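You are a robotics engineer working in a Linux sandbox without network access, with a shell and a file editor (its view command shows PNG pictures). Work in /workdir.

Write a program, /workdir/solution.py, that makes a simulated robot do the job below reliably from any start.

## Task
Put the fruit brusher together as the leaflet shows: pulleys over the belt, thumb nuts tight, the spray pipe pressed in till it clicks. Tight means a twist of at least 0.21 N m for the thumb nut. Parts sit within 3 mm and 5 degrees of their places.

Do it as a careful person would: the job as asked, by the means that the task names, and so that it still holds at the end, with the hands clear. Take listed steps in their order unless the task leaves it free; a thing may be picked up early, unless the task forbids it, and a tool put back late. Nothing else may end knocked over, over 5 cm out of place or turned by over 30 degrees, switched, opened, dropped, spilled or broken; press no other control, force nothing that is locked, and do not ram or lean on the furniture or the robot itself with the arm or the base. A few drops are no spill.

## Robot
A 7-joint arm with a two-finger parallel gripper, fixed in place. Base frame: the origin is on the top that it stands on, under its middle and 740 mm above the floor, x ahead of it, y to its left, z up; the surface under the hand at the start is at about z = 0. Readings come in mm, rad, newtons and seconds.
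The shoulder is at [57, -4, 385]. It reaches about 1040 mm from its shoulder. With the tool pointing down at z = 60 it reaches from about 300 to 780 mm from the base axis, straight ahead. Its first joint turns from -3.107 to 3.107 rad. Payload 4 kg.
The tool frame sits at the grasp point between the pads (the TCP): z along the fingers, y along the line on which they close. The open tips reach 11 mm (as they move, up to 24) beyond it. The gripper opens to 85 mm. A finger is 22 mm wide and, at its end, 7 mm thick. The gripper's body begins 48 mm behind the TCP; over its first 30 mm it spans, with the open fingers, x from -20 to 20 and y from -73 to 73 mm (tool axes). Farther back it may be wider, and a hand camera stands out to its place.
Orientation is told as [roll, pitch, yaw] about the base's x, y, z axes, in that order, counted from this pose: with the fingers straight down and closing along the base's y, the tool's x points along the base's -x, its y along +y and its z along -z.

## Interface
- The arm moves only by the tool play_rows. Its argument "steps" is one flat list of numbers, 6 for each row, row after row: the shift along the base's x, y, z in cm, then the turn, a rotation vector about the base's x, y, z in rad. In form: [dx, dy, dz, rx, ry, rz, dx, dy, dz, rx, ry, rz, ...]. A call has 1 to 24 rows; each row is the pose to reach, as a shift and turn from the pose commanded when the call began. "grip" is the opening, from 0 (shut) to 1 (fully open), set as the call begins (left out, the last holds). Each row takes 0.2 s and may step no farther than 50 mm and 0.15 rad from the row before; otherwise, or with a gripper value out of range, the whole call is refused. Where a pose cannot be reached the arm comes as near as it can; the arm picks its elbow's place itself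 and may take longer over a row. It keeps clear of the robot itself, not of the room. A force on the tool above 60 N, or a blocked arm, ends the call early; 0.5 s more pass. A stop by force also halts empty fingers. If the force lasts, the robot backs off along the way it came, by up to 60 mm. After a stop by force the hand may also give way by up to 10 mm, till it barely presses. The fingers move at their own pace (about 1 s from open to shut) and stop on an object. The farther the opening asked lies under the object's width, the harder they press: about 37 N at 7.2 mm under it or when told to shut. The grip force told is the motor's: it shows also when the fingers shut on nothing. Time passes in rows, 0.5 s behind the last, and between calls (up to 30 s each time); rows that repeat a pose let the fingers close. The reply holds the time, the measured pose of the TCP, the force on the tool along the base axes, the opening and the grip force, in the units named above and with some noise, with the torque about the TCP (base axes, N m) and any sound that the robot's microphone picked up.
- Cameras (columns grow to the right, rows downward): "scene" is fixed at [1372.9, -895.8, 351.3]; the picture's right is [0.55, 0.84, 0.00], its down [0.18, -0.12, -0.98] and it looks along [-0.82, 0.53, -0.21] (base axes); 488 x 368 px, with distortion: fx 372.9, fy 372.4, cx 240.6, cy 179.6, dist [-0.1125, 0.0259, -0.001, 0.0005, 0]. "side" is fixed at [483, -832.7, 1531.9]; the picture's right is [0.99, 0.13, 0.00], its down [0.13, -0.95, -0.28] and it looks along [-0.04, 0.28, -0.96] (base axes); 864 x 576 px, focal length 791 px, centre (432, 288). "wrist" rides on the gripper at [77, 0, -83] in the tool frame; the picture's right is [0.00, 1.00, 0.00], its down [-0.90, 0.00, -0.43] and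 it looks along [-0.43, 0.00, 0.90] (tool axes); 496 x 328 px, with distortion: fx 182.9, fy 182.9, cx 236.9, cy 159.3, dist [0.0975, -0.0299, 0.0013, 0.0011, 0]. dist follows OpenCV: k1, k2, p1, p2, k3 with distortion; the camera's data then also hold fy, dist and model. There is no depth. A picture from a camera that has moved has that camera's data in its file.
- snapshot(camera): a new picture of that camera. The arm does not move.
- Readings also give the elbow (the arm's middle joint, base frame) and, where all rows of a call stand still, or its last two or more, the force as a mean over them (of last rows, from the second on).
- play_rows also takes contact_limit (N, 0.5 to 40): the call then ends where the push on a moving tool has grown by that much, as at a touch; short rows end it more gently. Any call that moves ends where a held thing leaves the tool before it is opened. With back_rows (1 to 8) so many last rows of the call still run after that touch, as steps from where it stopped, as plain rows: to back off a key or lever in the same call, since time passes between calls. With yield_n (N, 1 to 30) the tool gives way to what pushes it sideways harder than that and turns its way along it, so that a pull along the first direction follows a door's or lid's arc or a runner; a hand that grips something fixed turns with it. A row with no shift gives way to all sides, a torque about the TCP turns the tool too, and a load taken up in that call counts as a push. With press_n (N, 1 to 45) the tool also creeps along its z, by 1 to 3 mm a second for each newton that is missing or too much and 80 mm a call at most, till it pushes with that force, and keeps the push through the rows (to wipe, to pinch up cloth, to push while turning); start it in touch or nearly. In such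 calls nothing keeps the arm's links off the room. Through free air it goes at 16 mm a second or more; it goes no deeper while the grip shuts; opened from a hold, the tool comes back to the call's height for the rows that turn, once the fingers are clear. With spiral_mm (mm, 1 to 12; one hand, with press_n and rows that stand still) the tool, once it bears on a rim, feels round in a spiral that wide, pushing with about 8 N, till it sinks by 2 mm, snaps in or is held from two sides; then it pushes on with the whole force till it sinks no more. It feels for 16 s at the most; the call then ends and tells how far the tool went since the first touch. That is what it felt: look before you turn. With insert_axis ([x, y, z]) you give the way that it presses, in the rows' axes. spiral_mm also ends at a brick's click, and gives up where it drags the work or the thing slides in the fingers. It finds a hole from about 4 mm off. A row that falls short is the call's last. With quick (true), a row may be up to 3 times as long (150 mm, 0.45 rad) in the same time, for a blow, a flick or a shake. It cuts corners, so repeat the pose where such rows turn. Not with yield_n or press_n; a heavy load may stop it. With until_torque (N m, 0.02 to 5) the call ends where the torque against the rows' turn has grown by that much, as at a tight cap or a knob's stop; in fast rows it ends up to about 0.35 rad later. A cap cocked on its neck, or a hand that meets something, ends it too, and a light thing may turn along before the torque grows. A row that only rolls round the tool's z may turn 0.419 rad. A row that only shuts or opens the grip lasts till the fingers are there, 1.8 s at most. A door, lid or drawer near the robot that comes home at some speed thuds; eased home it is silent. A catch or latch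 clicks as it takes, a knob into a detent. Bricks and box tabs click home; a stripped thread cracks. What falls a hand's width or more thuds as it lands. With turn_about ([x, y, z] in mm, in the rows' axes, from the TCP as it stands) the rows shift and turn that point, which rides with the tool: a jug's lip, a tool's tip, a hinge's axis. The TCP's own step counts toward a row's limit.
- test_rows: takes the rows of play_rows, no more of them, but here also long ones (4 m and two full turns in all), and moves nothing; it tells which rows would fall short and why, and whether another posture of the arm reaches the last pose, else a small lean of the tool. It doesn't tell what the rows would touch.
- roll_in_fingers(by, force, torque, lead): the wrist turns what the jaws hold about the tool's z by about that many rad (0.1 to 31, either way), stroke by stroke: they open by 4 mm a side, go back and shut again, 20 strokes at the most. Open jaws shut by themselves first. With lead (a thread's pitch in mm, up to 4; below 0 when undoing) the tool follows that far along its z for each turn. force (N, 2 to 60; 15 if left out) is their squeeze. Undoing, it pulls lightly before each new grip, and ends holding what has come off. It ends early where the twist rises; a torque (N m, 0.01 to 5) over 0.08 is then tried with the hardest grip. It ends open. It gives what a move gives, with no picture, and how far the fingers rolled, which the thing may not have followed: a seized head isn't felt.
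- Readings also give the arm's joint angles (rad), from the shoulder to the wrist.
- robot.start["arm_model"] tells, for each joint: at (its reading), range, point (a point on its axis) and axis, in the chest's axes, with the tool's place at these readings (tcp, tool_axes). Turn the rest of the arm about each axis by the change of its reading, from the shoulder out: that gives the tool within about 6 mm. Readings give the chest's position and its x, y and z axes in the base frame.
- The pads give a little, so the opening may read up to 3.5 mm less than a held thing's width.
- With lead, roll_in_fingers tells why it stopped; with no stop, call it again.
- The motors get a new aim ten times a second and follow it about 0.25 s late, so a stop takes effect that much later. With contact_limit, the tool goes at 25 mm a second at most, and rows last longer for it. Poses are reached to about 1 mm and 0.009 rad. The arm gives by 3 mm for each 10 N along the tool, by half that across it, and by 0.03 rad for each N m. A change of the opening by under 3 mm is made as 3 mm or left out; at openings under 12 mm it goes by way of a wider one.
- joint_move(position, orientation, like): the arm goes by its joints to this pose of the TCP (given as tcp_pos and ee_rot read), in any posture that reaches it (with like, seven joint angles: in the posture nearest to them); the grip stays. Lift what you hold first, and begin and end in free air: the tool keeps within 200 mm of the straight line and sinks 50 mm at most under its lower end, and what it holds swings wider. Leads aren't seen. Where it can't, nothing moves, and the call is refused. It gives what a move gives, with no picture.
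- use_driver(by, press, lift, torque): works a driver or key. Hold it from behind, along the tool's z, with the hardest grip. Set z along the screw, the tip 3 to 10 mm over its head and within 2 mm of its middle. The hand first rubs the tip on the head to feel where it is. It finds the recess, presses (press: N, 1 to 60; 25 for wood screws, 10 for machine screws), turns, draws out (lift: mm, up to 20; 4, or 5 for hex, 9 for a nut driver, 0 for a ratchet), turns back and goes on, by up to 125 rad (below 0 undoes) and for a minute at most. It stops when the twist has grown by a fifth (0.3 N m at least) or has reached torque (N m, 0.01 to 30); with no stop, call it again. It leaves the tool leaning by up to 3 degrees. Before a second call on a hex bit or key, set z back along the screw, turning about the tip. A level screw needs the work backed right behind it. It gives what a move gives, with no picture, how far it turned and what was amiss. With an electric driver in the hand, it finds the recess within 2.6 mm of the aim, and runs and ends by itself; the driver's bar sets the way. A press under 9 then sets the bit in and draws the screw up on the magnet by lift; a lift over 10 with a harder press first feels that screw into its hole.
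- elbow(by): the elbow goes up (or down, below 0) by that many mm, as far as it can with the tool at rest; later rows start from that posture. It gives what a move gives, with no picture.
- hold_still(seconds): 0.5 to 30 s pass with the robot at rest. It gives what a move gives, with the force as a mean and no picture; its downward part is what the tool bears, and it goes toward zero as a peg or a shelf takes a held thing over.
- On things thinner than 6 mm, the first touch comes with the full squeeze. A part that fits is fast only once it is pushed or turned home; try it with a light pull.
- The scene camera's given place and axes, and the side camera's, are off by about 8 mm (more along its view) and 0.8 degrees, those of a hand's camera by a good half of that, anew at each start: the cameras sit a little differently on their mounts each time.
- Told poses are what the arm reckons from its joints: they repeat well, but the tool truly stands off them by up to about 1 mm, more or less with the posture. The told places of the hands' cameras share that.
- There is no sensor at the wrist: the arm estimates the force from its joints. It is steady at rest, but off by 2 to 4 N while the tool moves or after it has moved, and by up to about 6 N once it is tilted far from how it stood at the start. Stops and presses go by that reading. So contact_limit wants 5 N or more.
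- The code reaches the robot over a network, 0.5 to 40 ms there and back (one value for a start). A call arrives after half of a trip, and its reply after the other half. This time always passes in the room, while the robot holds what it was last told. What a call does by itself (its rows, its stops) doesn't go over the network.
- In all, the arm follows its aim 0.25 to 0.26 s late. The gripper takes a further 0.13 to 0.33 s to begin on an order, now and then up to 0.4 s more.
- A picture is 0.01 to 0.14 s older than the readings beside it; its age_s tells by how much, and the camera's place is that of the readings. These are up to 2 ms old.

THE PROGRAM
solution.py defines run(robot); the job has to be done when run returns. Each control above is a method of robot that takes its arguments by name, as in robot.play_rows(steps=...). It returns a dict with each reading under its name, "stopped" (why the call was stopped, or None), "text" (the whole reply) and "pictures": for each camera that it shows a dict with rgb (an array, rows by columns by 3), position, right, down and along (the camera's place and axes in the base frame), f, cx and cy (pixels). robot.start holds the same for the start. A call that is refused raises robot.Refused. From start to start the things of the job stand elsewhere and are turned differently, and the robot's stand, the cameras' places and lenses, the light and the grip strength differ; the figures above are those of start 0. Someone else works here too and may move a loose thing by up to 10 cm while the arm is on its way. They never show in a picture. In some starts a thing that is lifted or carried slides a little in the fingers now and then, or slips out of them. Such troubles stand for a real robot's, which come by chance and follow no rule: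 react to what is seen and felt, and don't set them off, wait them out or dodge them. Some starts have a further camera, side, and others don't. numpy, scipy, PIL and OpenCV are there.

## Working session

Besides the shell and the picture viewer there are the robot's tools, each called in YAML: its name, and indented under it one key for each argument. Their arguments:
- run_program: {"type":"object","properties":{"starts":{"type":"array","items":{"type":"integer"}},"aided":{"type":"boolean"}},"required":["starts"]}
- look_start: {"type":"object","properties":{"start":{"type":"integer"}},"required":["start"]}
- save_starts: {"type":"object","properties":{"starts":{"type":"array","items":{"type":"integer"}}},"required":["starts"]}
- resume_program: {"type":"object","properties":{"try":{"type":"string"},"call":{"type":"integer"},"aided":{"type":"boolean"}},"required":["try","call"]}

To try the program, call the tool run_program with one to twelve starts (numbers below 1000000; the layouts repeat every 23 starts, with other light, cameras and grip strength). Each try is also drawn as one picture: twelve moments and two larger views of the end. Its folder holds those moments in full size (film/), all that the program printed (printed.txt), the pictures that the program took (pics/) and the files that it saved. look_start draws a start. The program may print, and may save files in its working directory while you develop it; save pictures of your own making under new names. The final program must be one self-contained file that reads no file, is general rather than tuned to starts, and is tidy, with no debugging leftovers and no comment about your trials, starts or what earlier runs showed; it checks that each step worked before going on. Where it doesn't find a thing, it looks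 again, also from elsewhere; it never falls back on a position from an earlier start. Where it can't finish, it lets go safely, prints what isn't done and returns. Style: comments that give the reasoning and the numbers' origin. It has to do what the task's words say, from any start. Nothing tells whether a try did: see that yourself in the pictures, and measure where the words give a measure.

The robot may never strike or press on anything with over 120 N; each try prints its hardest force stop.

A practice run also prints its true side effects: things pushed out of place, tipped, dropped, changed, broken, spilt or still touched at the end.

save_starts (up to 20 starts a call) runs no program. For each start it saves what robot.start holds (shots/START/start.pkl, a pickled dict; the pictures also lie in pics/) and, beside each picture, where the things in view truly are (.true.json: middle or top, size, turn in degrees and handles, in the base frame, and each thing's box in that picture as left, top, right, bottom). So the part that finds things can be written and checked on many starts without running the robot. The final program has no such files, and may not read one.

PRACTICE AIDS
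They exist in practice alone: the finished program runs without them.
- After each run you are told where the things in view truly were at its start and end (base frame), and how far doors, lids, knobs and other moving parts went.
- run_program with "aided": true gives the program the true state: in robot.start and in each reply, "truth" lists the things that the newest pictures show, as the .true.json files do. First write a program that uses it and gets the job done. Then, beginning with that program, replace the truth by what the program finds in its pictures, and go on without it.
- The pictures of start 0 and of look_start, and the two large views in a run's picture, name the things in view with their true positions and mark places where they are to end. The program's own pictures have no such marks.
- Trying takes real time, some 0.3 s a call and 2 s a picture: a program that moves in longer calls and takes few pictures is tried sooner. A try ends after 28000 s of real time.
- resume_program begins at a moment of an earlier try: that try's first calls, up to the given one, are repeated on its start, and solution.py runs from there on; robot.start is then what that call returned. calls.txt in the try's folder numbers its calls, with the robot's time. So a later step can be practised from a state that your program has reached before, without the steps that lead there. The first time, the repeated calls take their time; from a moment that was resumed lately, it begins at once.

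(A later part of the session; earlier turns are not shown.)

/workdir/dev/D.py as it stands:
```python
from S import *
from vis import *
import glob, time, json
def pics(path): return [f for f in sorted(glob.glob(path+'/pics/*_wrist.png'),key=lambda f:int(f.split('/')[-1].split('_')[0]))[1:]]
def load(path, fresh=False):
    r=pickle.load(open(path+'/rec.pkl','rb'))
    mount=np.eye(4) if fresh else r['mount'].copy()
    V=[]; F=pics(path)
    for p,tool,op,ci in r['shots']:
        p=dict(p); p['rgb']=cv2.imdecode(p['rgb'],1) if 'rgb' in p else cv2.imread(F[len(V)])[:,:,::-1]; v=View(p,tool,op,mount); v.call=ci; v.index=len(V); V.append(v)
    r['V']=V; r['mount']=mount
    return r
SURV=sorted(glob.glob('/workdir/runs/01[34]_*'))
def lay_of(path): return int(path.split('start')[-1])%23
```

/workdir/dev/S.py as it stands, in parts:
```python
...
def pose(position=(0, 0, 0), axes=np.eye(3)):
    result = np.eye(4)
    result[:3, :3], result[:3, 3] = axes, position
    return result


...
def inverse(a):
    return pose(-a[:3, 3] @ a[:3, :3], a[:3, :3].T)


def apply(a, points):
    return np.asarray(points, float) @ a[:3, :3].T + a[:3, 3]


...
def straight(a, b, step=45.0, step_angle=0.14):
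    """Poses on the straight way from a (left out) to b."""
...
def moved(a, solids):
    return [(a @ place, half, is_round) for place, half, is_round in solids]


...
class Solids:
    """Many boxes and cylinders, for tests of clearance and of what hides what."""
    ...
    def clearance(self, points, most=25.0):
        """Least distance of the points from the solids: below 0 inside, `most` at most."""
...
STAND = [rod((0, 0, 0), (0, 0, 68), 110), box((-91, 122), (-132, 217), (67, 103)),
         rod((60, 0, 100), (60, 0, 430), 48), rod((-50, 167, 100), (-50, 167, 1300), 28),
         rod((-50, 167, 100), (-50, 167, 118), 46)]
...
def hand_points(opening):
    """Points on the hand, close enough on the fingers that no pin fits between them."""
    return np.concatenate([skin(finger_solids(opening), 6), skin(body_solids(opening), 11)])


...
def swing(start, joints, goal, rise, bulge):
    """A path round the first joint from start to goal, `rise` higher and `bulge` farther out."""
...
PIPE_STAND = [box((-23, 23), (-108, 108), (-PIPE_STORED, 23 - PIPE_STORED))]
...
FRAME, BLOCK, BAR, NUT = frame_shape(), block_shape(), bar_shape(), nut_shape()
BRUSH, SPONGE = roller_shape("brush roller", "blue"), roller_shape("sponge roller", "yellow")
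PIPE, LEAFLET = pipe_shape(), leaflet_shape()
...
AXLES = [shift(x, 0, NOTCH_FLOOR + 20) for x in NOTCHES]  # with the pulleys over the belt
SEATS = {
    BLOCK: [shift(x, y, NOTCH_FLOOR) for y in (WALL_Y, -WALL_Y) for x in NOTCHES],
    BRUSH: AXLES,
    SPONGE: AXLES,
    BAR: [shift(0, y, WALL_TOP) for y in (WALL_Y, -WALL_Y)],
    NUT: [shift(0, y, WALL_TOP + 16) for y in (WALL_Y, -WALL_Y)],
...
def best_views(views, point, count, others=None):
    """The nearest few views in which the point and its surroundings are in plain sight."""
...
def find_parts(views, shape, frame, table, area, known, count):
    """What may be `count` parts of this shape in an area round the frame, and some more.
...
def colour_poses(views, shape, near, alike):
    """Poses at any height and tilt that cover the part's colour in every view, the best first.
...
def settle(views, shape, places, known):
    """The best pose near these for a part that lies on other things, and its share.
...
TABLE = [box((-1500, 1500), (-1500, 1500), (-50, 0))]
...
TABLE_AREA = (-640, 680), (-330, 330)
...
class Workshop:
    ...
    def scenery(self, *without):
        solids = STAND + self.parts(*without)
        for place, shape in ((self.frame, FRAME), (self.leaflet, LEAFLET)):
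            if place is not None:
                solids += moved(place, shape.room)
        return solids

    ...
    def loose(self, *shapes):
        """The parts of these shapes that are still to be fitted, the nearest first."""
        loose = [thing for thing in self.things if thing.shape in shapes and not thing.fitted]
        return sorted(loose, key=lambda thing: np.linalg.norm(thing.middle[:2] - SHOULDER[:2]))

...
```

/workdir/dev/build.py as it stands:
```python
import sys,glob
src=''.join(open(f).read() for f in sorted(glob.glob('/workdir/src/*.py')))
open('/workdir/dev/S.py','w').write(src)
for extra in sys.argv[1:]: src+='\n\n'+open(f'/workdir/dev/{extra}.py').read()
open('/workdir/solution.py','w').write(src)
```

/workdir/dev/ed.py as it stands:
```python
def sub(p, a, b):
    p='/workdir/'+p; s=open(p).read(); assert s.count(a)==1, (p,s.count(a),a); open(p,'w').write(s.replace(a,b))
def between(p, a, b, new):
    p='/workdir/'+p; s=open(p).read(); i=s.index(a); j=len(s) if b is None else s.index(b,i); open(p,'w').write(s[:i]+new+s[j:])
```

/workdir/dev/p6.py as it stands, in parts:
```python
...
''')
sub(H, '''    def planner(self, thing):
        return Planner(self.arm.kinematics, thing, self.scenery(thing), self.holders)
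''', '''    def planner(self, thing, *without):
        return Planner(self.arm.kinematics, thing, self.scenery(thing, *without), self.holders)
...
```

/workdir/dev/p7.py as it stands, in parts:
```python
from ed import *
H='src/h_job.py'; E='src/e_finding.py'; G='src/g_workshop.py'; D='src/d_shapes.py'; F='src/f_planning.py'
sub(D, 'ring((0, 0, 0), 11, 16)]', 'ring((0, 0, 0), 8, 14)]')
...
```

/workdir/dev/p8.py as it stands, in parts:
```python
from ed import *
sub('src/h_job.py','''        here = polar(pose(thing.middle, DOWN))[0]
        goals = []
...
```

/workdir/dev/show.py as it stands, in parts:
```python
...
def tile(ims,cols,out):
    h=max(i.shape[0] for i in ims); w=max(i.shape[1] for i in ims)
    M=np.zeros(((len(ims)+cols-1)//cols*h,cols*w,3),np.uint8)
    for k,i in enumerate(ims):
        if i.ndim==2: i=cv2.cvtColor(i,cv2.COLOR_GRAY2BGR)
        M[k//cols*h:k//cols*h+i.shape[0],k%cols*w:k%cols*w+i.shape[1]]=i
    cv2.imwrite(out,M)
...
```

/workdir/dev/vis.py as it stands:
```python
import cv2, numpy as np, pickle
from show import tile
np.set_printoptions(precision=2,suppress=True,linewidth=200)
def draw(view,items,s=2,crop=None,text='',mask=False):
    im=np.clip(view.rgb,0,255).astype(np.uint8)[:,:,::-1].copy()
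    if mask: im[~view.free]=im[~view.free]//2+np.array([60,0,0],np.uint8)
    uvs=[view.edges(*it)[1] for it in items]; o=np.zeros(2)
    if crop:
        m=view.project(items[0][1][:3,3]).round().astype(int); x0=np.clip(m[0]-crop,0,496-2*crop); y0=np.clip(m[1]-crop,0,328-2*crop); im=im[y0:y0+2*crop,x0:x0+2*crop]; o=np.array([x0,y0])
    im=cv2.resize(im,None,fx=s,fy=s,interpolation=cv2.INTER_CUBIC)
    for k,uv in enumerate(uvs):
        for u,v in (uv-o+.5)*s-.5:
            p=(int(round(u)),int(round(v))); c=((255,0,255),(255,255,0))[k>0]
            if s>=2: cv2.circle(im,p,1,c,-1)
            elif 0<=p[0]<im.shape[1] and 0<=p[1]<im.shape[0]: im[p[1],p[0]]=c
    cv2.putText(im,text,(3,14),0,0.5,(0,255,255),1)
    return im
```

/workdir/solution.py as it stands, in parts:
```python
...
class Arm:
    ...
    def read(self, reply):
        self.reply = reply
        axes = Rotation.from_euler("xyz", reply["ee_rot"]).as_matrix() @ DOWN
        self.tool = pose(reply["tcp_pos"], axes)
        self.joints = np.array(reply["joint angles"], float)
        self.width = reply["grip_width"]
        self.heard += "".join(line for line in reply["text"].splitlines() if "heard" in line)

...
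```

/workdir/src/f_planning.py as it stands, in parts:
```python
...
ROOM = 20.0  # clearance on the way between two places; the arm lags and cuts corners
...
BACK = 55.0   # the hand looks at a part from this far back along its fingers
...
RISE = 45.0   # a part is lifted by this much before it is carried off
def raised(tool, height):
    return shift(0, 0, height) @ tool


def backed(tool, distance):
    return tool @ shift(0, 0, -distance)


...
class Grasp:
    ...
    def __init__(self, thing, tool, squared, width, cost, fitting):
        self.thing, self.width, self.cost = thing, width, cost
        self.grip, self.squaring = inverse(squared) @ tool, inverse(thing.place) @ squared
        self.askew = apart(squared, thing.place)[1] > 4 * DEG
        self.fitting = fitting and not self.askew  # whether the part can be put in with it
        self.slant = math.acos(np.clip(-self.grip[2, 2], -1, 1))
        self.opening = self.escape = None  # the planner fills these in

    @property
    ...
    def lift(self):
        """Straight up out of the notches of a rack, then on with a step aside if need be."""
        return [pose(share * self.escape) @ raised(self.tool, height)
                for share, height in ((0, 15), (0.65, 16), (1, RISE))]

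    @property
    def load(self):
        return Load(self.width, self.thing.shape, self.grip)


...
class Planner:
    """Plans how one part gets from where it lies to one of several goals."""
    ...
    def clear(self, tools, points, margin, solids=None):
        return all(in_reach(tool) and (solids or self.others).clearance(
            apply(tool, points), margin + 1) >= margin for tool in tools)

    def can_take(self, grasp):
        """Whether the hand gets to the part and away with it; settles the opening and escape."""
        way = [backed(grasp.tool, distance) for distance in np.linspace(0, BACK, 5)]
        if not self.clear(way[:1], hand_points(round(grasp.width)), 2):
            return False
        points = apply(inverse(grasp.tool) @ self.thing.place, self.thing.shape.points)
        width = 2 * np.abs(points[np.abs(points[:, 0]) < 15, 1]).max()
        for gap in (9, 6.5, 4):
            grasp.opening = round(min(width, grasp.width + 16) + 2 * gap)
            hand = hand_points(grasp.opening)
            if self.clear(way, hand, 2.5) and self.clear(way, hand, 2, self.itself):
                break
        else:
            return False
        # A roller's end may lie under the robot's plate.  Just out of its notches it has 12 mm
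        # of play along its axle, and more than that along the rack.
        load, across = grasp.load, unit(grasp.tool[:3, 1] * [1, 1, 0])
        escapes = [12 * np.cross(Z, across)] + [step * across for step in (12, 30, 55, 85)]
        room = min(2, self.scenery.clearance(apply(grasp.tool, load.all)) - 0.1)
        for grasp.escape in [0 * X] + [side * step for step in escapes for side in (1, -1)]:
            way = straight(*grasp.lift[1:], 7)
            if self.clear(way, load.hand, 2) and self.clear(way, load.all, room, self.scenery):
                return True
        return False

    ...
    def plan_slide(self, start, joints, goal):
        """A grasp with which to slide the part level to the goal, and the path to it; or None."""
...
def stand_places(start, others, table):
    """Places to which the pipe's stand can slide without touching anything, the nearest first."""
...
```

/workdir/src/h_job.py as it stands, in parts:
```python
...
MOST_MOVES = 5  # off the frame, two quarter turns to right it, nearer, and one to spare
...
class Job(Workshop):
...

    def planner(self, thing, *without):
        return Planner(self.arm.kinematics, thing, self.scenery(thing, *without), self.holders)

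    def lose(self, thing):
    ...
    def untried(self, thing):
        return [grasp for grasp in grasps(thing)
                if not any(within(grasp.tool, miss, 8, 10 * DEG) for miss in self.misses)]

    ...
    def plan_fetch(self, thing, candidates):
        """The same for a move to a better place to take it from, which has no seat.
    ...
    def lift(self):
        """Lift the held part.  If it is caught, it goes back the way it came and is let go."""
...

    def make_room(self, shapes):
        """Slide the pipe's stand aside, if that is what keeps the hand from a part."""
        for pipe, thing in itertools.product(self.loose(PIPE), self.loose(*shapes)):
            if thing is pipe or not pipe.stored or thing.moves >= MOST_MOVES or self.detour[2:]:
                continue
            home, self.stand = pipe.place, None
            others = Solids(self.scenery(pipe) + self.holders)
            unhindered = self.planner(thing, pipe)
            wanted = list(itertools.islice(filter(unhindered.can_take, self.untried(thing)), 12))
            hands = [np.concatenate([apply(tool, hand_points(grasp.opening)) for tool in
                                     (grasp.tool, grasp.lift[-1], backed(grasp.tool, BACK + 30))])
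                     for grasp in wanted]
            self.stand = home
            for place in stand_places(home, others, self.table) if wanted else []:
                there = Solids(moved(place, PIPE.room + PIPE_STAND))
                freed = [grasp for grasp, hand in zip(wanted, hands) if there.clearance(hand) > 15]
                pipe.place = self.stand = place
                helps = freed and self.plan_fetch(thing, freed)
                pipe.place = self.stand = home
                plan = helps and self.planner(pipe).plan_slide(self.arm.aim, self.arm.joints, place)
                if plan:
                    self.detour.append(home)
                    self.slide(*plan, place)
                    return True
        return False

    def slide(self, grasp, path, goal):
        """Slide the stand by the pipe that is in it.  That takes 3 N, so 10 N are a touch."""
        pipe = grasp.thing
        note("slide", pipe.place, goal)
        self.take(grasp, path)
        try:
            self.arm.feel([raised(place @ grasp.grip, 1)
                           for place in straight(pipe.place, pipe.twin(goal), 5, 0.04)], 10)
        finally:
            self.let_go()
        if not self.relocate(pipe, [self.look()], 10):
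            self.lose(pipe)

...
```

```bash
cd /workdir/dev; cat > p9.py <<'E'
from ed import *
f='src/f_planning.py'
sub(f,'''        self.opening = self.escape = None  # the planner fills these in
''','''        self.opening, self.escape, self.deep = None, None, False  # the planner fills these in
''')
sub(f,'''        """Straight up out of the notches of a rack, then on with a step aside if need be."""
        return [pose(share * self.escape) @ raised(self.tool, height)
                for share, height in ((0, 15), (0.65, 16), (1, RISE))]
''','''        """Straight up out of the notches of a rack, then on with a step aside if need be.

        From deep between other things it goes twice as high, to have room to swing.
        """
        corners = [(0, 15), (0.65, 16), (1, RISE)] + [(1, 2 * RISE)] * self.deep
        return [pose(share * self.escape) @ raised(self.tool, height) for share, height in corners]
''')
sub(f,'''            way = straight(*grasp.lift[1:], 7)
            if self.clear(way, load.hand, 2) and self.clear(way, load.all, room, self.scenery):
                return True
''','''            way = straight(*grasp.lift[1:3], 7)
            if self.clear(way, load.hand, 2) and self.clear(way, load.all, room, self.scenery):
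                higher = straight(way[-1], raised(way[-1], RISE), 7)
                grasp.deep = (not self.clear(way[-1:], load.all, ROOM)
                              and self.clear(higher[-1:], load.all, ROOM)
                              and self.clear(higher, load.all, 2))
                return True
''')
between('src/h_job.py','''    def make_room(self, shapes):''','''    def slide(self, grasp, path, goal):''','''    def make_room(self, shapes):
        """Slide the pipe's stand aside, if that is what keeps the hand from a part."""
        for pipe, thing in itertools.product(self.loose(PIPE), self.loose(*shapes)):
            if thing is pipe or not pipe.stored or thing.moves >= MOST_MOVES or self.detour[2:]:
                continue
            home = pipe.place
            with self.stand_at(pipe, raised(home, -1000)):  # out of everything's way
                others = Solids(self.scenery() + self.holders)
                takeable = filter(self.planner(thing).can_take, self.untried(thing))
                wanted = list(itertools.islice(takeable, 12))
                if not self.plan_fetch(thing, wanted):
                    continue
            hands = [np.concatenate([apply(tool, hand_points(grasp.opening)) for tool in
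                                     (grasp.tool, grasp.lift[-1], backed(grasp.tool, BACK + 30))])
                     for grasp in wanted]
            options = ((place, [grasp for grasp, hand in zip(wanted, hands)
                                if Solids(moved(place, PIPE.room + PIPE_STAND)).clearance(hand) > 15])
                       for place in stand_places(home, others, self.table))
            for place, freed in itertools.islice(filter(lambda pair: pair[1], options), 60):
                with self.stand_at(pipe, place):
                    helps = self.plan_fetch(thing, freed)
                plan = helps and self.planner(pipe).plan_slide(self.arm.aim, self.arm.joints, place)
                if plan:
                    self.detour.append(home)
                    self.slide(*plan, place)
                    return True
        return False

    @contextlib.contextmanager
    def stand_at(self, pipe, place):
        """Suppose for a while that the pipe and its stand are at this place."""
        home, pipe.place, self.stand = pipe.place, place, place
        try:
            yield
        finally:
            pipe.place = self.stand = home

''')
sub('src/h_job.py','''            options = ((place, [grasp for grasp, hand in zip(wanted, hands)
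                                if Solids(moved(place, PIPE.room + PIPE_STAND)).clearance(hand) > 15])
                       for place in stand_places(home, others, self.table))
            for place, freed in itertools.islice(filter(lambda pair: pair[1], options), 60):
                with self.stand_at(pipe, place):
                    helps = self.plan_fetch(thing, freed)
''','''            for place in itertools.islice(stand_places(home, others, self.table), 200):
                there = Solids(moved(place, PIPE.room + PIPE_STAND))
                freed = [grasp for grasp, hand in zip(wanted, hands) if there.clearance(hand) > 15]
                with self.stand_at(pipe, place):
                    helps = freed and self.plan_fetch(thing, freed)
''')
sub('src/h_job.py','''    def planner(self, thing, *without):
        return Planner(self.arm.kinematics, thing, self.scenery(thing, *without), self.holders)
''','''    def planner(self, thing):
        return Planner(self.arm.kinematics, thing, self.scenery(thing), self.holders)
''')
E
cat ed.py; python p9.py; python build.py; grep -n "planner(" ../src/h_job.py | grep , | grep -v "\.\(plan\|carry\|can_\|best\)"; (for r in 2 3; do timeout 250 python -u m2.py bear $r 10; done > m2a.txt 2>&1 &) ; timeout 500 python -u mock.py 0 12 > m2b.txt 2>&1;  sed 's/! no [a-z ]* can be found and reached/!/g' m2a.txt | cut -c1-200; cut -c1-420 m2b.txt
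```

```text
def sub(p, a, b):
    p='/workdir/'+p; s=open(p).read(); assert s.count(a)==1, (p,s.count(a),a); open(p,'w').write(s.replace(a,b))
def between(p, a, b, new):
    p='/workdir/'+p; s=open(p).read(); i=s.index(a); j=len(s) if b is None else s.index(b,i); open(p,'w').write(s[:i]+new+s[j:])
24:    def planner(self, thing):
bear 2 [-133.  118.] BE354/13>13 BE365/39>51 be621/0>0 ok 4
bear 2 [112. -54.] BE650/0>0 BE498/39>51 be469/0>0 ok 4
bear 2 [-102.  -15.] BE313/26>64 be470/13>13 ok 5
bear 2 [ 182. -100.] BE407/26>64 be379/0>0 ok 3
bear 2 [-197.  149.] BE543/0>0 BE474/39>51 be549/0>0 ok 6
bear 2 [230.  44.] BE642/39>51k be653/0>0 ok 3
bear 2 [ 62. 139.] BE409/0>0 BE382/39>51 be444/0>0 ok 5
bear 2 [259.  30.] BE723/13>13 BE385/39>51 be638/0>0 ok 4
bear 2 [-187. -196.] BE542/39>51 be543/0>0 ok 2
bear 2 [221. -71.] BE691/39>51k be664/0>0 ok 2
bear 3 [-174.  113.] BE228/39>51 BE395/0>0 BE443/26>64k be540/0>0 ok 14
bear 3 [-72. -13.] BE484/26>64 BE488/26>64 be519/0>0 ok 5
bear 3 [157. 181.] BE493/26>64 be447/64>26 ok 3
bear 3 [-123.  152.] BE244/39>51k BE373/39>51k be384/0>0 ok 9
bear 3 [ -83. -200.] BE627/39>51 BE360/26>64 be414/0>0 ok 6
bear 3 [ 285. -149.] BE766/50>40 BE460/26>64k be496/0>0 ok 6
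bear 3 [160.  78.] BE278/39>51 BE369/39>51 be364/0>0 ok 6
bear 3 [218.  49.] BE641/26>64 BE447/39>51 be473/0>0 ok 4
bear 3 [ -13. -176.] BE573/0>0 BE443/39>51 BE402/39>51 be393/0>0 ok 16
bear 3 [-137.  143.] BE240/39>51k BE455/39>51 be443/0>0 ok 7
L 12: be318/0>0 be349/0>0 be436/0>0 be437/0>0 be446/0>0 be595/0>0 BE160/39>39k be335/0>0 BE263/26>26k be343/0>0 br728/10>0 sp660/0>35 sp796/20>30 br863/33>33 cl509/0>0 cl668/0>0 th717/0>0 TH771/13>13 th658/0>0 sp372/25>25 The fruit brusher is put toget | sim 838 cpu 26 ease 1 [1.75 1.45 0.83 2.29 0.73 1.61 2.76]
L 14: be579/0>0 be600/26>26 be641/0>0 be646/0>0 be731/13>13 be736/13>13 BE642/0>0 be556/0>0 SLIDE [ 0. 60.] 60 BE941/50>50 be644/0>0 SLIDE [-52. -30.] -60 sp279/0>0 sp353/0>35 br270/10>35 br308/0>35 cl668/0>0 CL866/39>39 cl651/0>0 th493/0>0 th514/0>0 sp817/25>25 The fruit brusher is put toget | sim 891 cpu 38 ease 5 [2.1  1.71 1.61 2.44 2.41 1.73 2.99]
L 0: be508/0>0 be577/0>0 be619/0>0 be668/0>0 be714/0>0 be780/13>13 BE817/26>26k be657/0>0 SLIDE [30.  0.] 20 BE891/39>39 be658/0>0 SLIDE [-28.  10.] -20 sp308/0>0 sp382/0>35 br296/0>35 br339/0>35 cl658/0>0 CL829/26>26 cl657/0>0 th490/0>0 th595/0>0 sp779/33>33 The fruit brusher is put toget | sim 867 cpu 29 ease 2 [1.85 1.55 0.93 2.36 1.45 1.7  2.42]
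L 1: be608/0>0 be671/0>0 be685/0>0 be717/13>13 be727/13>13 be736/13>13 be769/13>13 BE613/13>13 be623/0>0 sp305/0>0 sp342/0>35 br314/0>35 br315/0>35 cl608/0>0 CL807/26>26 cl660/0>0 th502/0>0 th701/0>0 sp870/33>33 The fruit brusher is put toget | sim 817 cpu 29 ease 1 [1.16 1.44 0.97 2.34 2.07 1.69 2.62]
L 2: be367/0>0 be548/0>0 be561/0>0 be607/0>0 be609/0>0 be628/0>0 BE771/13>13 be652/0>0 SLIDE [30. 90.] 0 BE892/39>39 be654/0>0 SLIDE [-30. -90.] 0 br327/0>0 br328/0>35 sp318/0>35 sp352/0>35 cl584/0>0 cl726/0>0 th480/0>0 TH174/26>26 th506/0>0 sp786/25>25 The fruit brusher is put toget | sim 879 cpu 29 ease 2 [1.07 1.51 0.63 2.38 0.86 1.84 2.31]
L 9: be223/13>13 be328/0>0 be334/0>0 be339/0>0 be374/0>0 be445/0>0 be561/13>13 BE261/13>13 be336/0>0 sp621/0>0 br696/10>35 sp770/20>30 br845/30>30 cl504/0>0 cl678/0>0 th381/0>0 th695/0>0 sp420/25>25 The fruit brusher is put toget | sim 806 cpu 26 ease 1 [1.74 1.42 0.64 2.42 2.1  1.59 2.06]
L 15: be646/0>0 be678/0>0 be713/13>13 be725/13>13 be730/13>13 BE782/13>13 be659/0>0 BE937/50>50k be680/0>0 SLIDE [  0. -90.] -40 BE956/58>58k be486/0>0 SLIDE [-58.  69.] 40 sp295/0>0 sp327/0>35 br302/0>35 br309/0>35 cl602/0>0 CL799/26>26 cl652/0>0 th516/0>0 th528/0>0 sp880/33>33 The fruit brusher is put toget | sim 891 cpu 32 ease 3 [1.4  1.77 1.13 2.37 1.17 1.77 2.6 ]
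L 18: be406/0>0 be508/0>0 be557/0>0 be621/0>0 be713/13>13 be747/13>13 be767/13>13 BE942/50>50 be655/0>0 br280/0>0 br281/0>35 sp269/10>35 sp311/0>30 cl570/0>0 cl675/0>0 th460/0>0 th585/0>0 sp783/25>25 The fruit brusher is put toget | sim 797 cpu 19 ease 2 [1.99 1.68 1.08 2.44 1.55 1.87 2.57]
L 20: be580/0>0 be594/0>0 be628/0>0 be634/0>0 be639/0>0 be686/0>0 be715/13>13 BE885/39>39k be643/0>0 br214/15>15 br290/0>35 sp211/15>33 sp243/10>35 cl560/0>0 cl768/13>13 th402/0>0 th469/0>0 sp772/25>25 The fruit brusher is put toget | sim 801 cpu 52 ease 1 [1.27 1.52 0.62 2.42 1.04 1.96 2.67]
L 21: be542/0>0 be590/0>0 be658/0>0 be658/13>13 be670/0>0 BE827/39>39 be660/0>0 BE885/39>39 be652/0>0 SLIDE [-30.   0.] 0 BE895/39>39k be652/0>0 SLIDE [30.  0.] 0 sp269/15>15 sp311/0>35 br278/0>35 br275/10>35 cl624/0>0 CL815/26>26 cl673/0>0 th573/0>0 th632/0>0 sp775/33>33 The fruit brusher is put toget | sim 877 cpu 92 ease 2 [1.32 1.61 0.84 2.42 2.17 1.42 2.2 ]
L 10: be421/0>0 be561/0>0 be649/0>0 be666/0>0 be666/0>0 be728/13>13 be805/26>26 BE884/39>39k be660/0>0 sp263/10>0 sp343/0>35 br251/20>35 br295/0>35 cl624/0>0 cl737/13>13 th448/0>0 th487/0>0 sp894/33>33 The fruit brusher is put toget | sim 793 cpu 30 ease 1 [0.87 1.53 1.13 2.44 2.   1.81 2.5 ]
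L 11: be430/0>0 be529/0>0 be660/0>0 be676/0>0 be716/13>13 be762/13>13 BE558/0>0 be590/0>0 BE781/13>13 be653/0>0 br263/10>0 br272/10>35 sp255/20>35 sp307/0>30 cl552/0>0 cl776/13>13 th404/0>0 th636/0>0 sp837/33>33 The fruit brusher is put toget | sim 806 cpu 54 ease 1 [2.18 1.54 0.59 2.42 0.84 1.84 1.77]
```

```bash
cd /workdir/dev; (timeout 900 python -u mock.py 12 24 > m2b.txt 2>&1 &); cat f1.py | head -30; grep -n "perched\|FORCED" ../runs/019_start308/log.txt | head; python - <<'E'
import pickle
r=pickle.load(open('/workdir/runs/019_start308/rec.pkl','rb')); print(r.keys(), len(r['shots']), r.get('perch') and len(r['perch']))
E
```

```text
from D import *
r=load('/workdir/runs/019_start319'); V=r['V'][103:126]; fr=r['frame']
known=STAND+moved(fr,FRAME.solids)+moved(r['leaflet'],LEAFLET.room)
for sh in (BLOCK,BAR,NUT): known+=[s for p in SEATS[sh] for s in moved(fr@p,sh.room)]
known+=[s for p in AXLES for s in moved(fr@p,BRUSH.room)]; K=Solids(known)
table=cv2.convexHull(np.array([apply(fr,(x,y,0)) for x in (-627,610) for y in (-262,455)],np.float32)[:,:2].copy())
im,c=top_view(V[:14],'pale',fr,(-100,500),(-330,330),9.6,K); im2=cv2.morphologyEx(im,cv2.MORPH_TOPHAT,np.ones((16,16)))
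for p in itertools.islice(patches(im2,c,PIPE.patch,8,0.15),8):
    s=on_ground(fr,p); near=best_views(V[:14],s[:3,3]+9.6*Z,3,K)
    if not near: continue
    pl,sh=locate(near,PIPE,s,10,K,PIPE.rests[1:]); print((inverse(fr)@s)[:2,3],yaw_of(inverse(fr)@s)/DEG,[v.index for v in near],sh,K.clearance(apply(s,[(0,0,12)])))
    if 'first' not in dir(): first=(near,pl)
g=lambda a:cv2.resize(cv2.cvtColor((a[::-1]*255).astype(np.uint8),cv2.COLOR_GRAY2BGR),(496,328))
tile([g(im),g(im2)]+[draw(v,[(PIPE,first[1])],1) for v in first[0]],3,'../v/a.png')
near,pl=first
p2,s2=fit(near,PIPE,pl,(3,3,3,.1,.1,.1),K,(3,2,1.5)); print(s2,inverse(fr)@p2,[agreement([v],PIPE,p2,K) for v in near])
ims=[draw(near[0],[(PIPE,pl)],4,crop=60),draw(near[0],[(PIPE,p2)],4,crop=60)]
r=load('/workdir/runs/019_start308'); V=r['V'][58:61]; fr=r['frame']
known=STAND+moved(fr,FRAME.solids)+moved(r['leaflet'],LEAFLET.room)+[s for p in SEATS[BLOCK] for s in moved(fr@p,BLOCK.room)]+moved(fr@AXLES[2],SPONGE.room); K=Solids(known+TABLE)
t=time.time(); F=find_fallen(V,BRUSH,apply(fr,(-116,-10,139)),K,STAND); print(time.time()-t,len(F))
F.sort(key=lambda f:-f[1])
for p,s in F[:6]: print(round(s,2),(inverse(fr)@p)[:3,3],(inverse(fr)@p)[:3,1])
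ims+=[draw(v,[(BRUSH,F[0][0])],2,crop=120) for v in V]
tile(ims,3,'../v/a.png')
60:272s c153 v42 FORCED DROP bearing block [ -22.2 -149.1   58.3    0.3    0.1   -0. ]
91:411s c227 v57 FORCED DROP roller [-116.7  -10.2  138.9   -3.6  -30.7    4.8]
93:432s c240 v60   perched brush roller 0.48 [-59.6  -0.2  68.7  -8.6 173.7  18.3]
dict_keys(['shots', 'notes', 'mount', 'frame', 'leaflet', 'world']) 105 None
```

```bash
cd /workdir/dev; cat > f1.py <<'E'
from D import *
r=load('/workdir/runs/019_start308'); V=r['V'][58:61]; fr=r['frame']
known=STAND+moved(fr,FRAME.solids)+moved(r['leaflet'],LEAFLET.room)+[s for p in SEATS[BLOCK] for s in moved(fr@p,BLOCK.room)]+moved(fr@AXLES[2],SPONGE.room); K=Solids(known+TABLE)
t=time.time(); P=colour_poses(V,BRUSH,apply(fr,(-116,-10,139)),STAND); t1=time.time(); p,s=settle(V,BRUSH,P,K); print(t1-t,time.time()-t1,s,(inverse(fr)@p)[:3,3],(inverse(fr)@p)[:3,1])
ims=[draw(v,[(BRUSH,p)],2,crop=120) for v in V]
r=load('/workdir/runs/019_start319'); V=r['V'][103:126]; fr=r['frame']
known=STAND+moved(fr,FRAME.solids)+moved(r['leaflet'],LEAFLET.room)
for sh in (BLOCK,BAR,NUT): known+=[s for p in SEATS[sh] for s in moved(fr@p,sh.room)]
known+=[s for p in AXLES for s in moved(fr@p,BRUSH.room)]; K=Solids(known)
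table=cv2.convexHull(np.array([apply(fr,(x,y,0)) for x in (-627,610) for y in (-262,455)],np.float32)[:,:2].copy())
t=time.time(); F=find_parts(V[:14],PIPE,fr,table,TABLE_AREA,K,1); print(time.time()-t)
for p,s in F: print(round(s,2),(inverse(fr)@p)[:3,3])
ims+=[draw(v,[(PIPE,F[0][0])],2,crop=120) for v in best_views(V[:14],F[0][0][:3,3],3,K)]
tile(ims,3,'../v/a.png')
E
python f1.py
```

```text
2.525890588760376 4.770725250244141 0.8276923076923077 [-64.87   1.86  79.05] [-0.  1.  0.]
1.4664053916931152
0.58 [ 261.41 -121.38    5.6 ]
0.52 [198.53 280.47  99.94]
```

View /workdir/v/a.png

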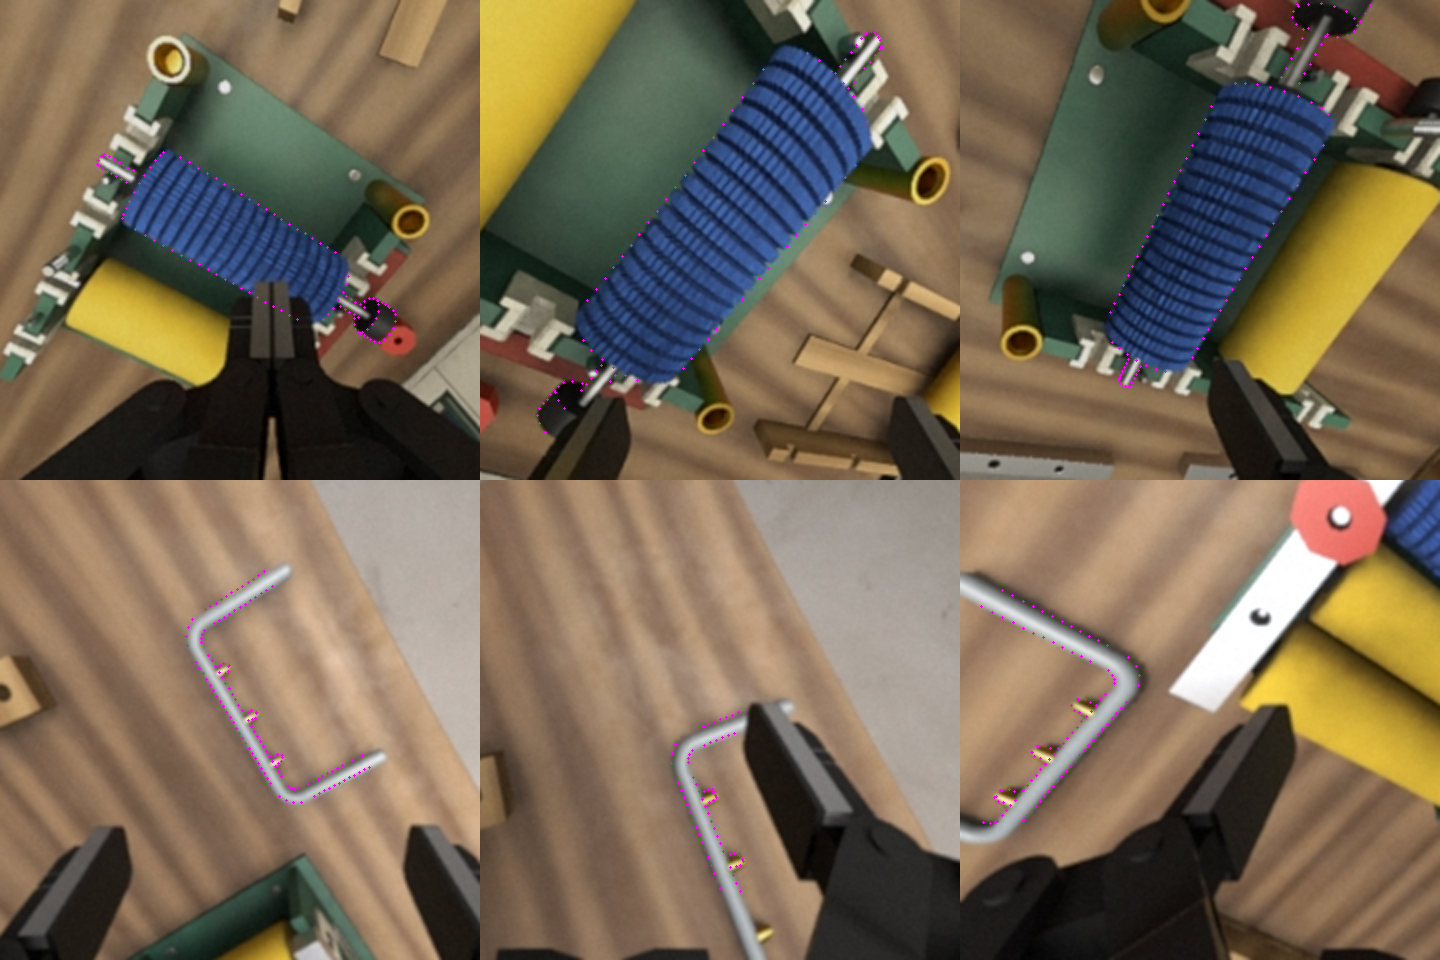

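```bash
cd /workdir/dev; cat r_job.py; sleep 200; cut -c1-30,200-520 m2b.txt | grep -o "^L [0-9]*\|The fruit.*\|GIVEUP.*" | paste - - ; python build.py rec r_drop r_job; python -c "import ast;ast.parse(open('../solution.py').read())"
```

```text
_run, _jinit, JOBS = run, Job.__init__, []
def _j(self, robot): JOBS.append(self); _jinit(self, robot)
Job.__init__ = _j
def run(robot):
    try: _run(robot); log('END', JOBS[0].report())
    finally: dump(JOBS[0])
L 13	The fruit brusher is put toget | sim 806 cpu 24 ease 1 [1.75 1.48 0.68 2.42 1.93 1.36 2.24]
L 16	The fruit brusher is put toget | sim 793 cpu 36 ease 1 [1.04 1.36 0.82 2.38 1.44 1.63 2.53]
L 17	The fruit brusher is put toget | sim 819 cpu 58 ease 1 [1.56 1.54 0.71 2.42 0.99 1.88 2.35]
L 19	The fruit brusher is put toget | sim 796 cpu 37 ease 1 [1.74 1.57 0.96 2.42 1.88 1.91 2.4 ]
L 3	L 4
```

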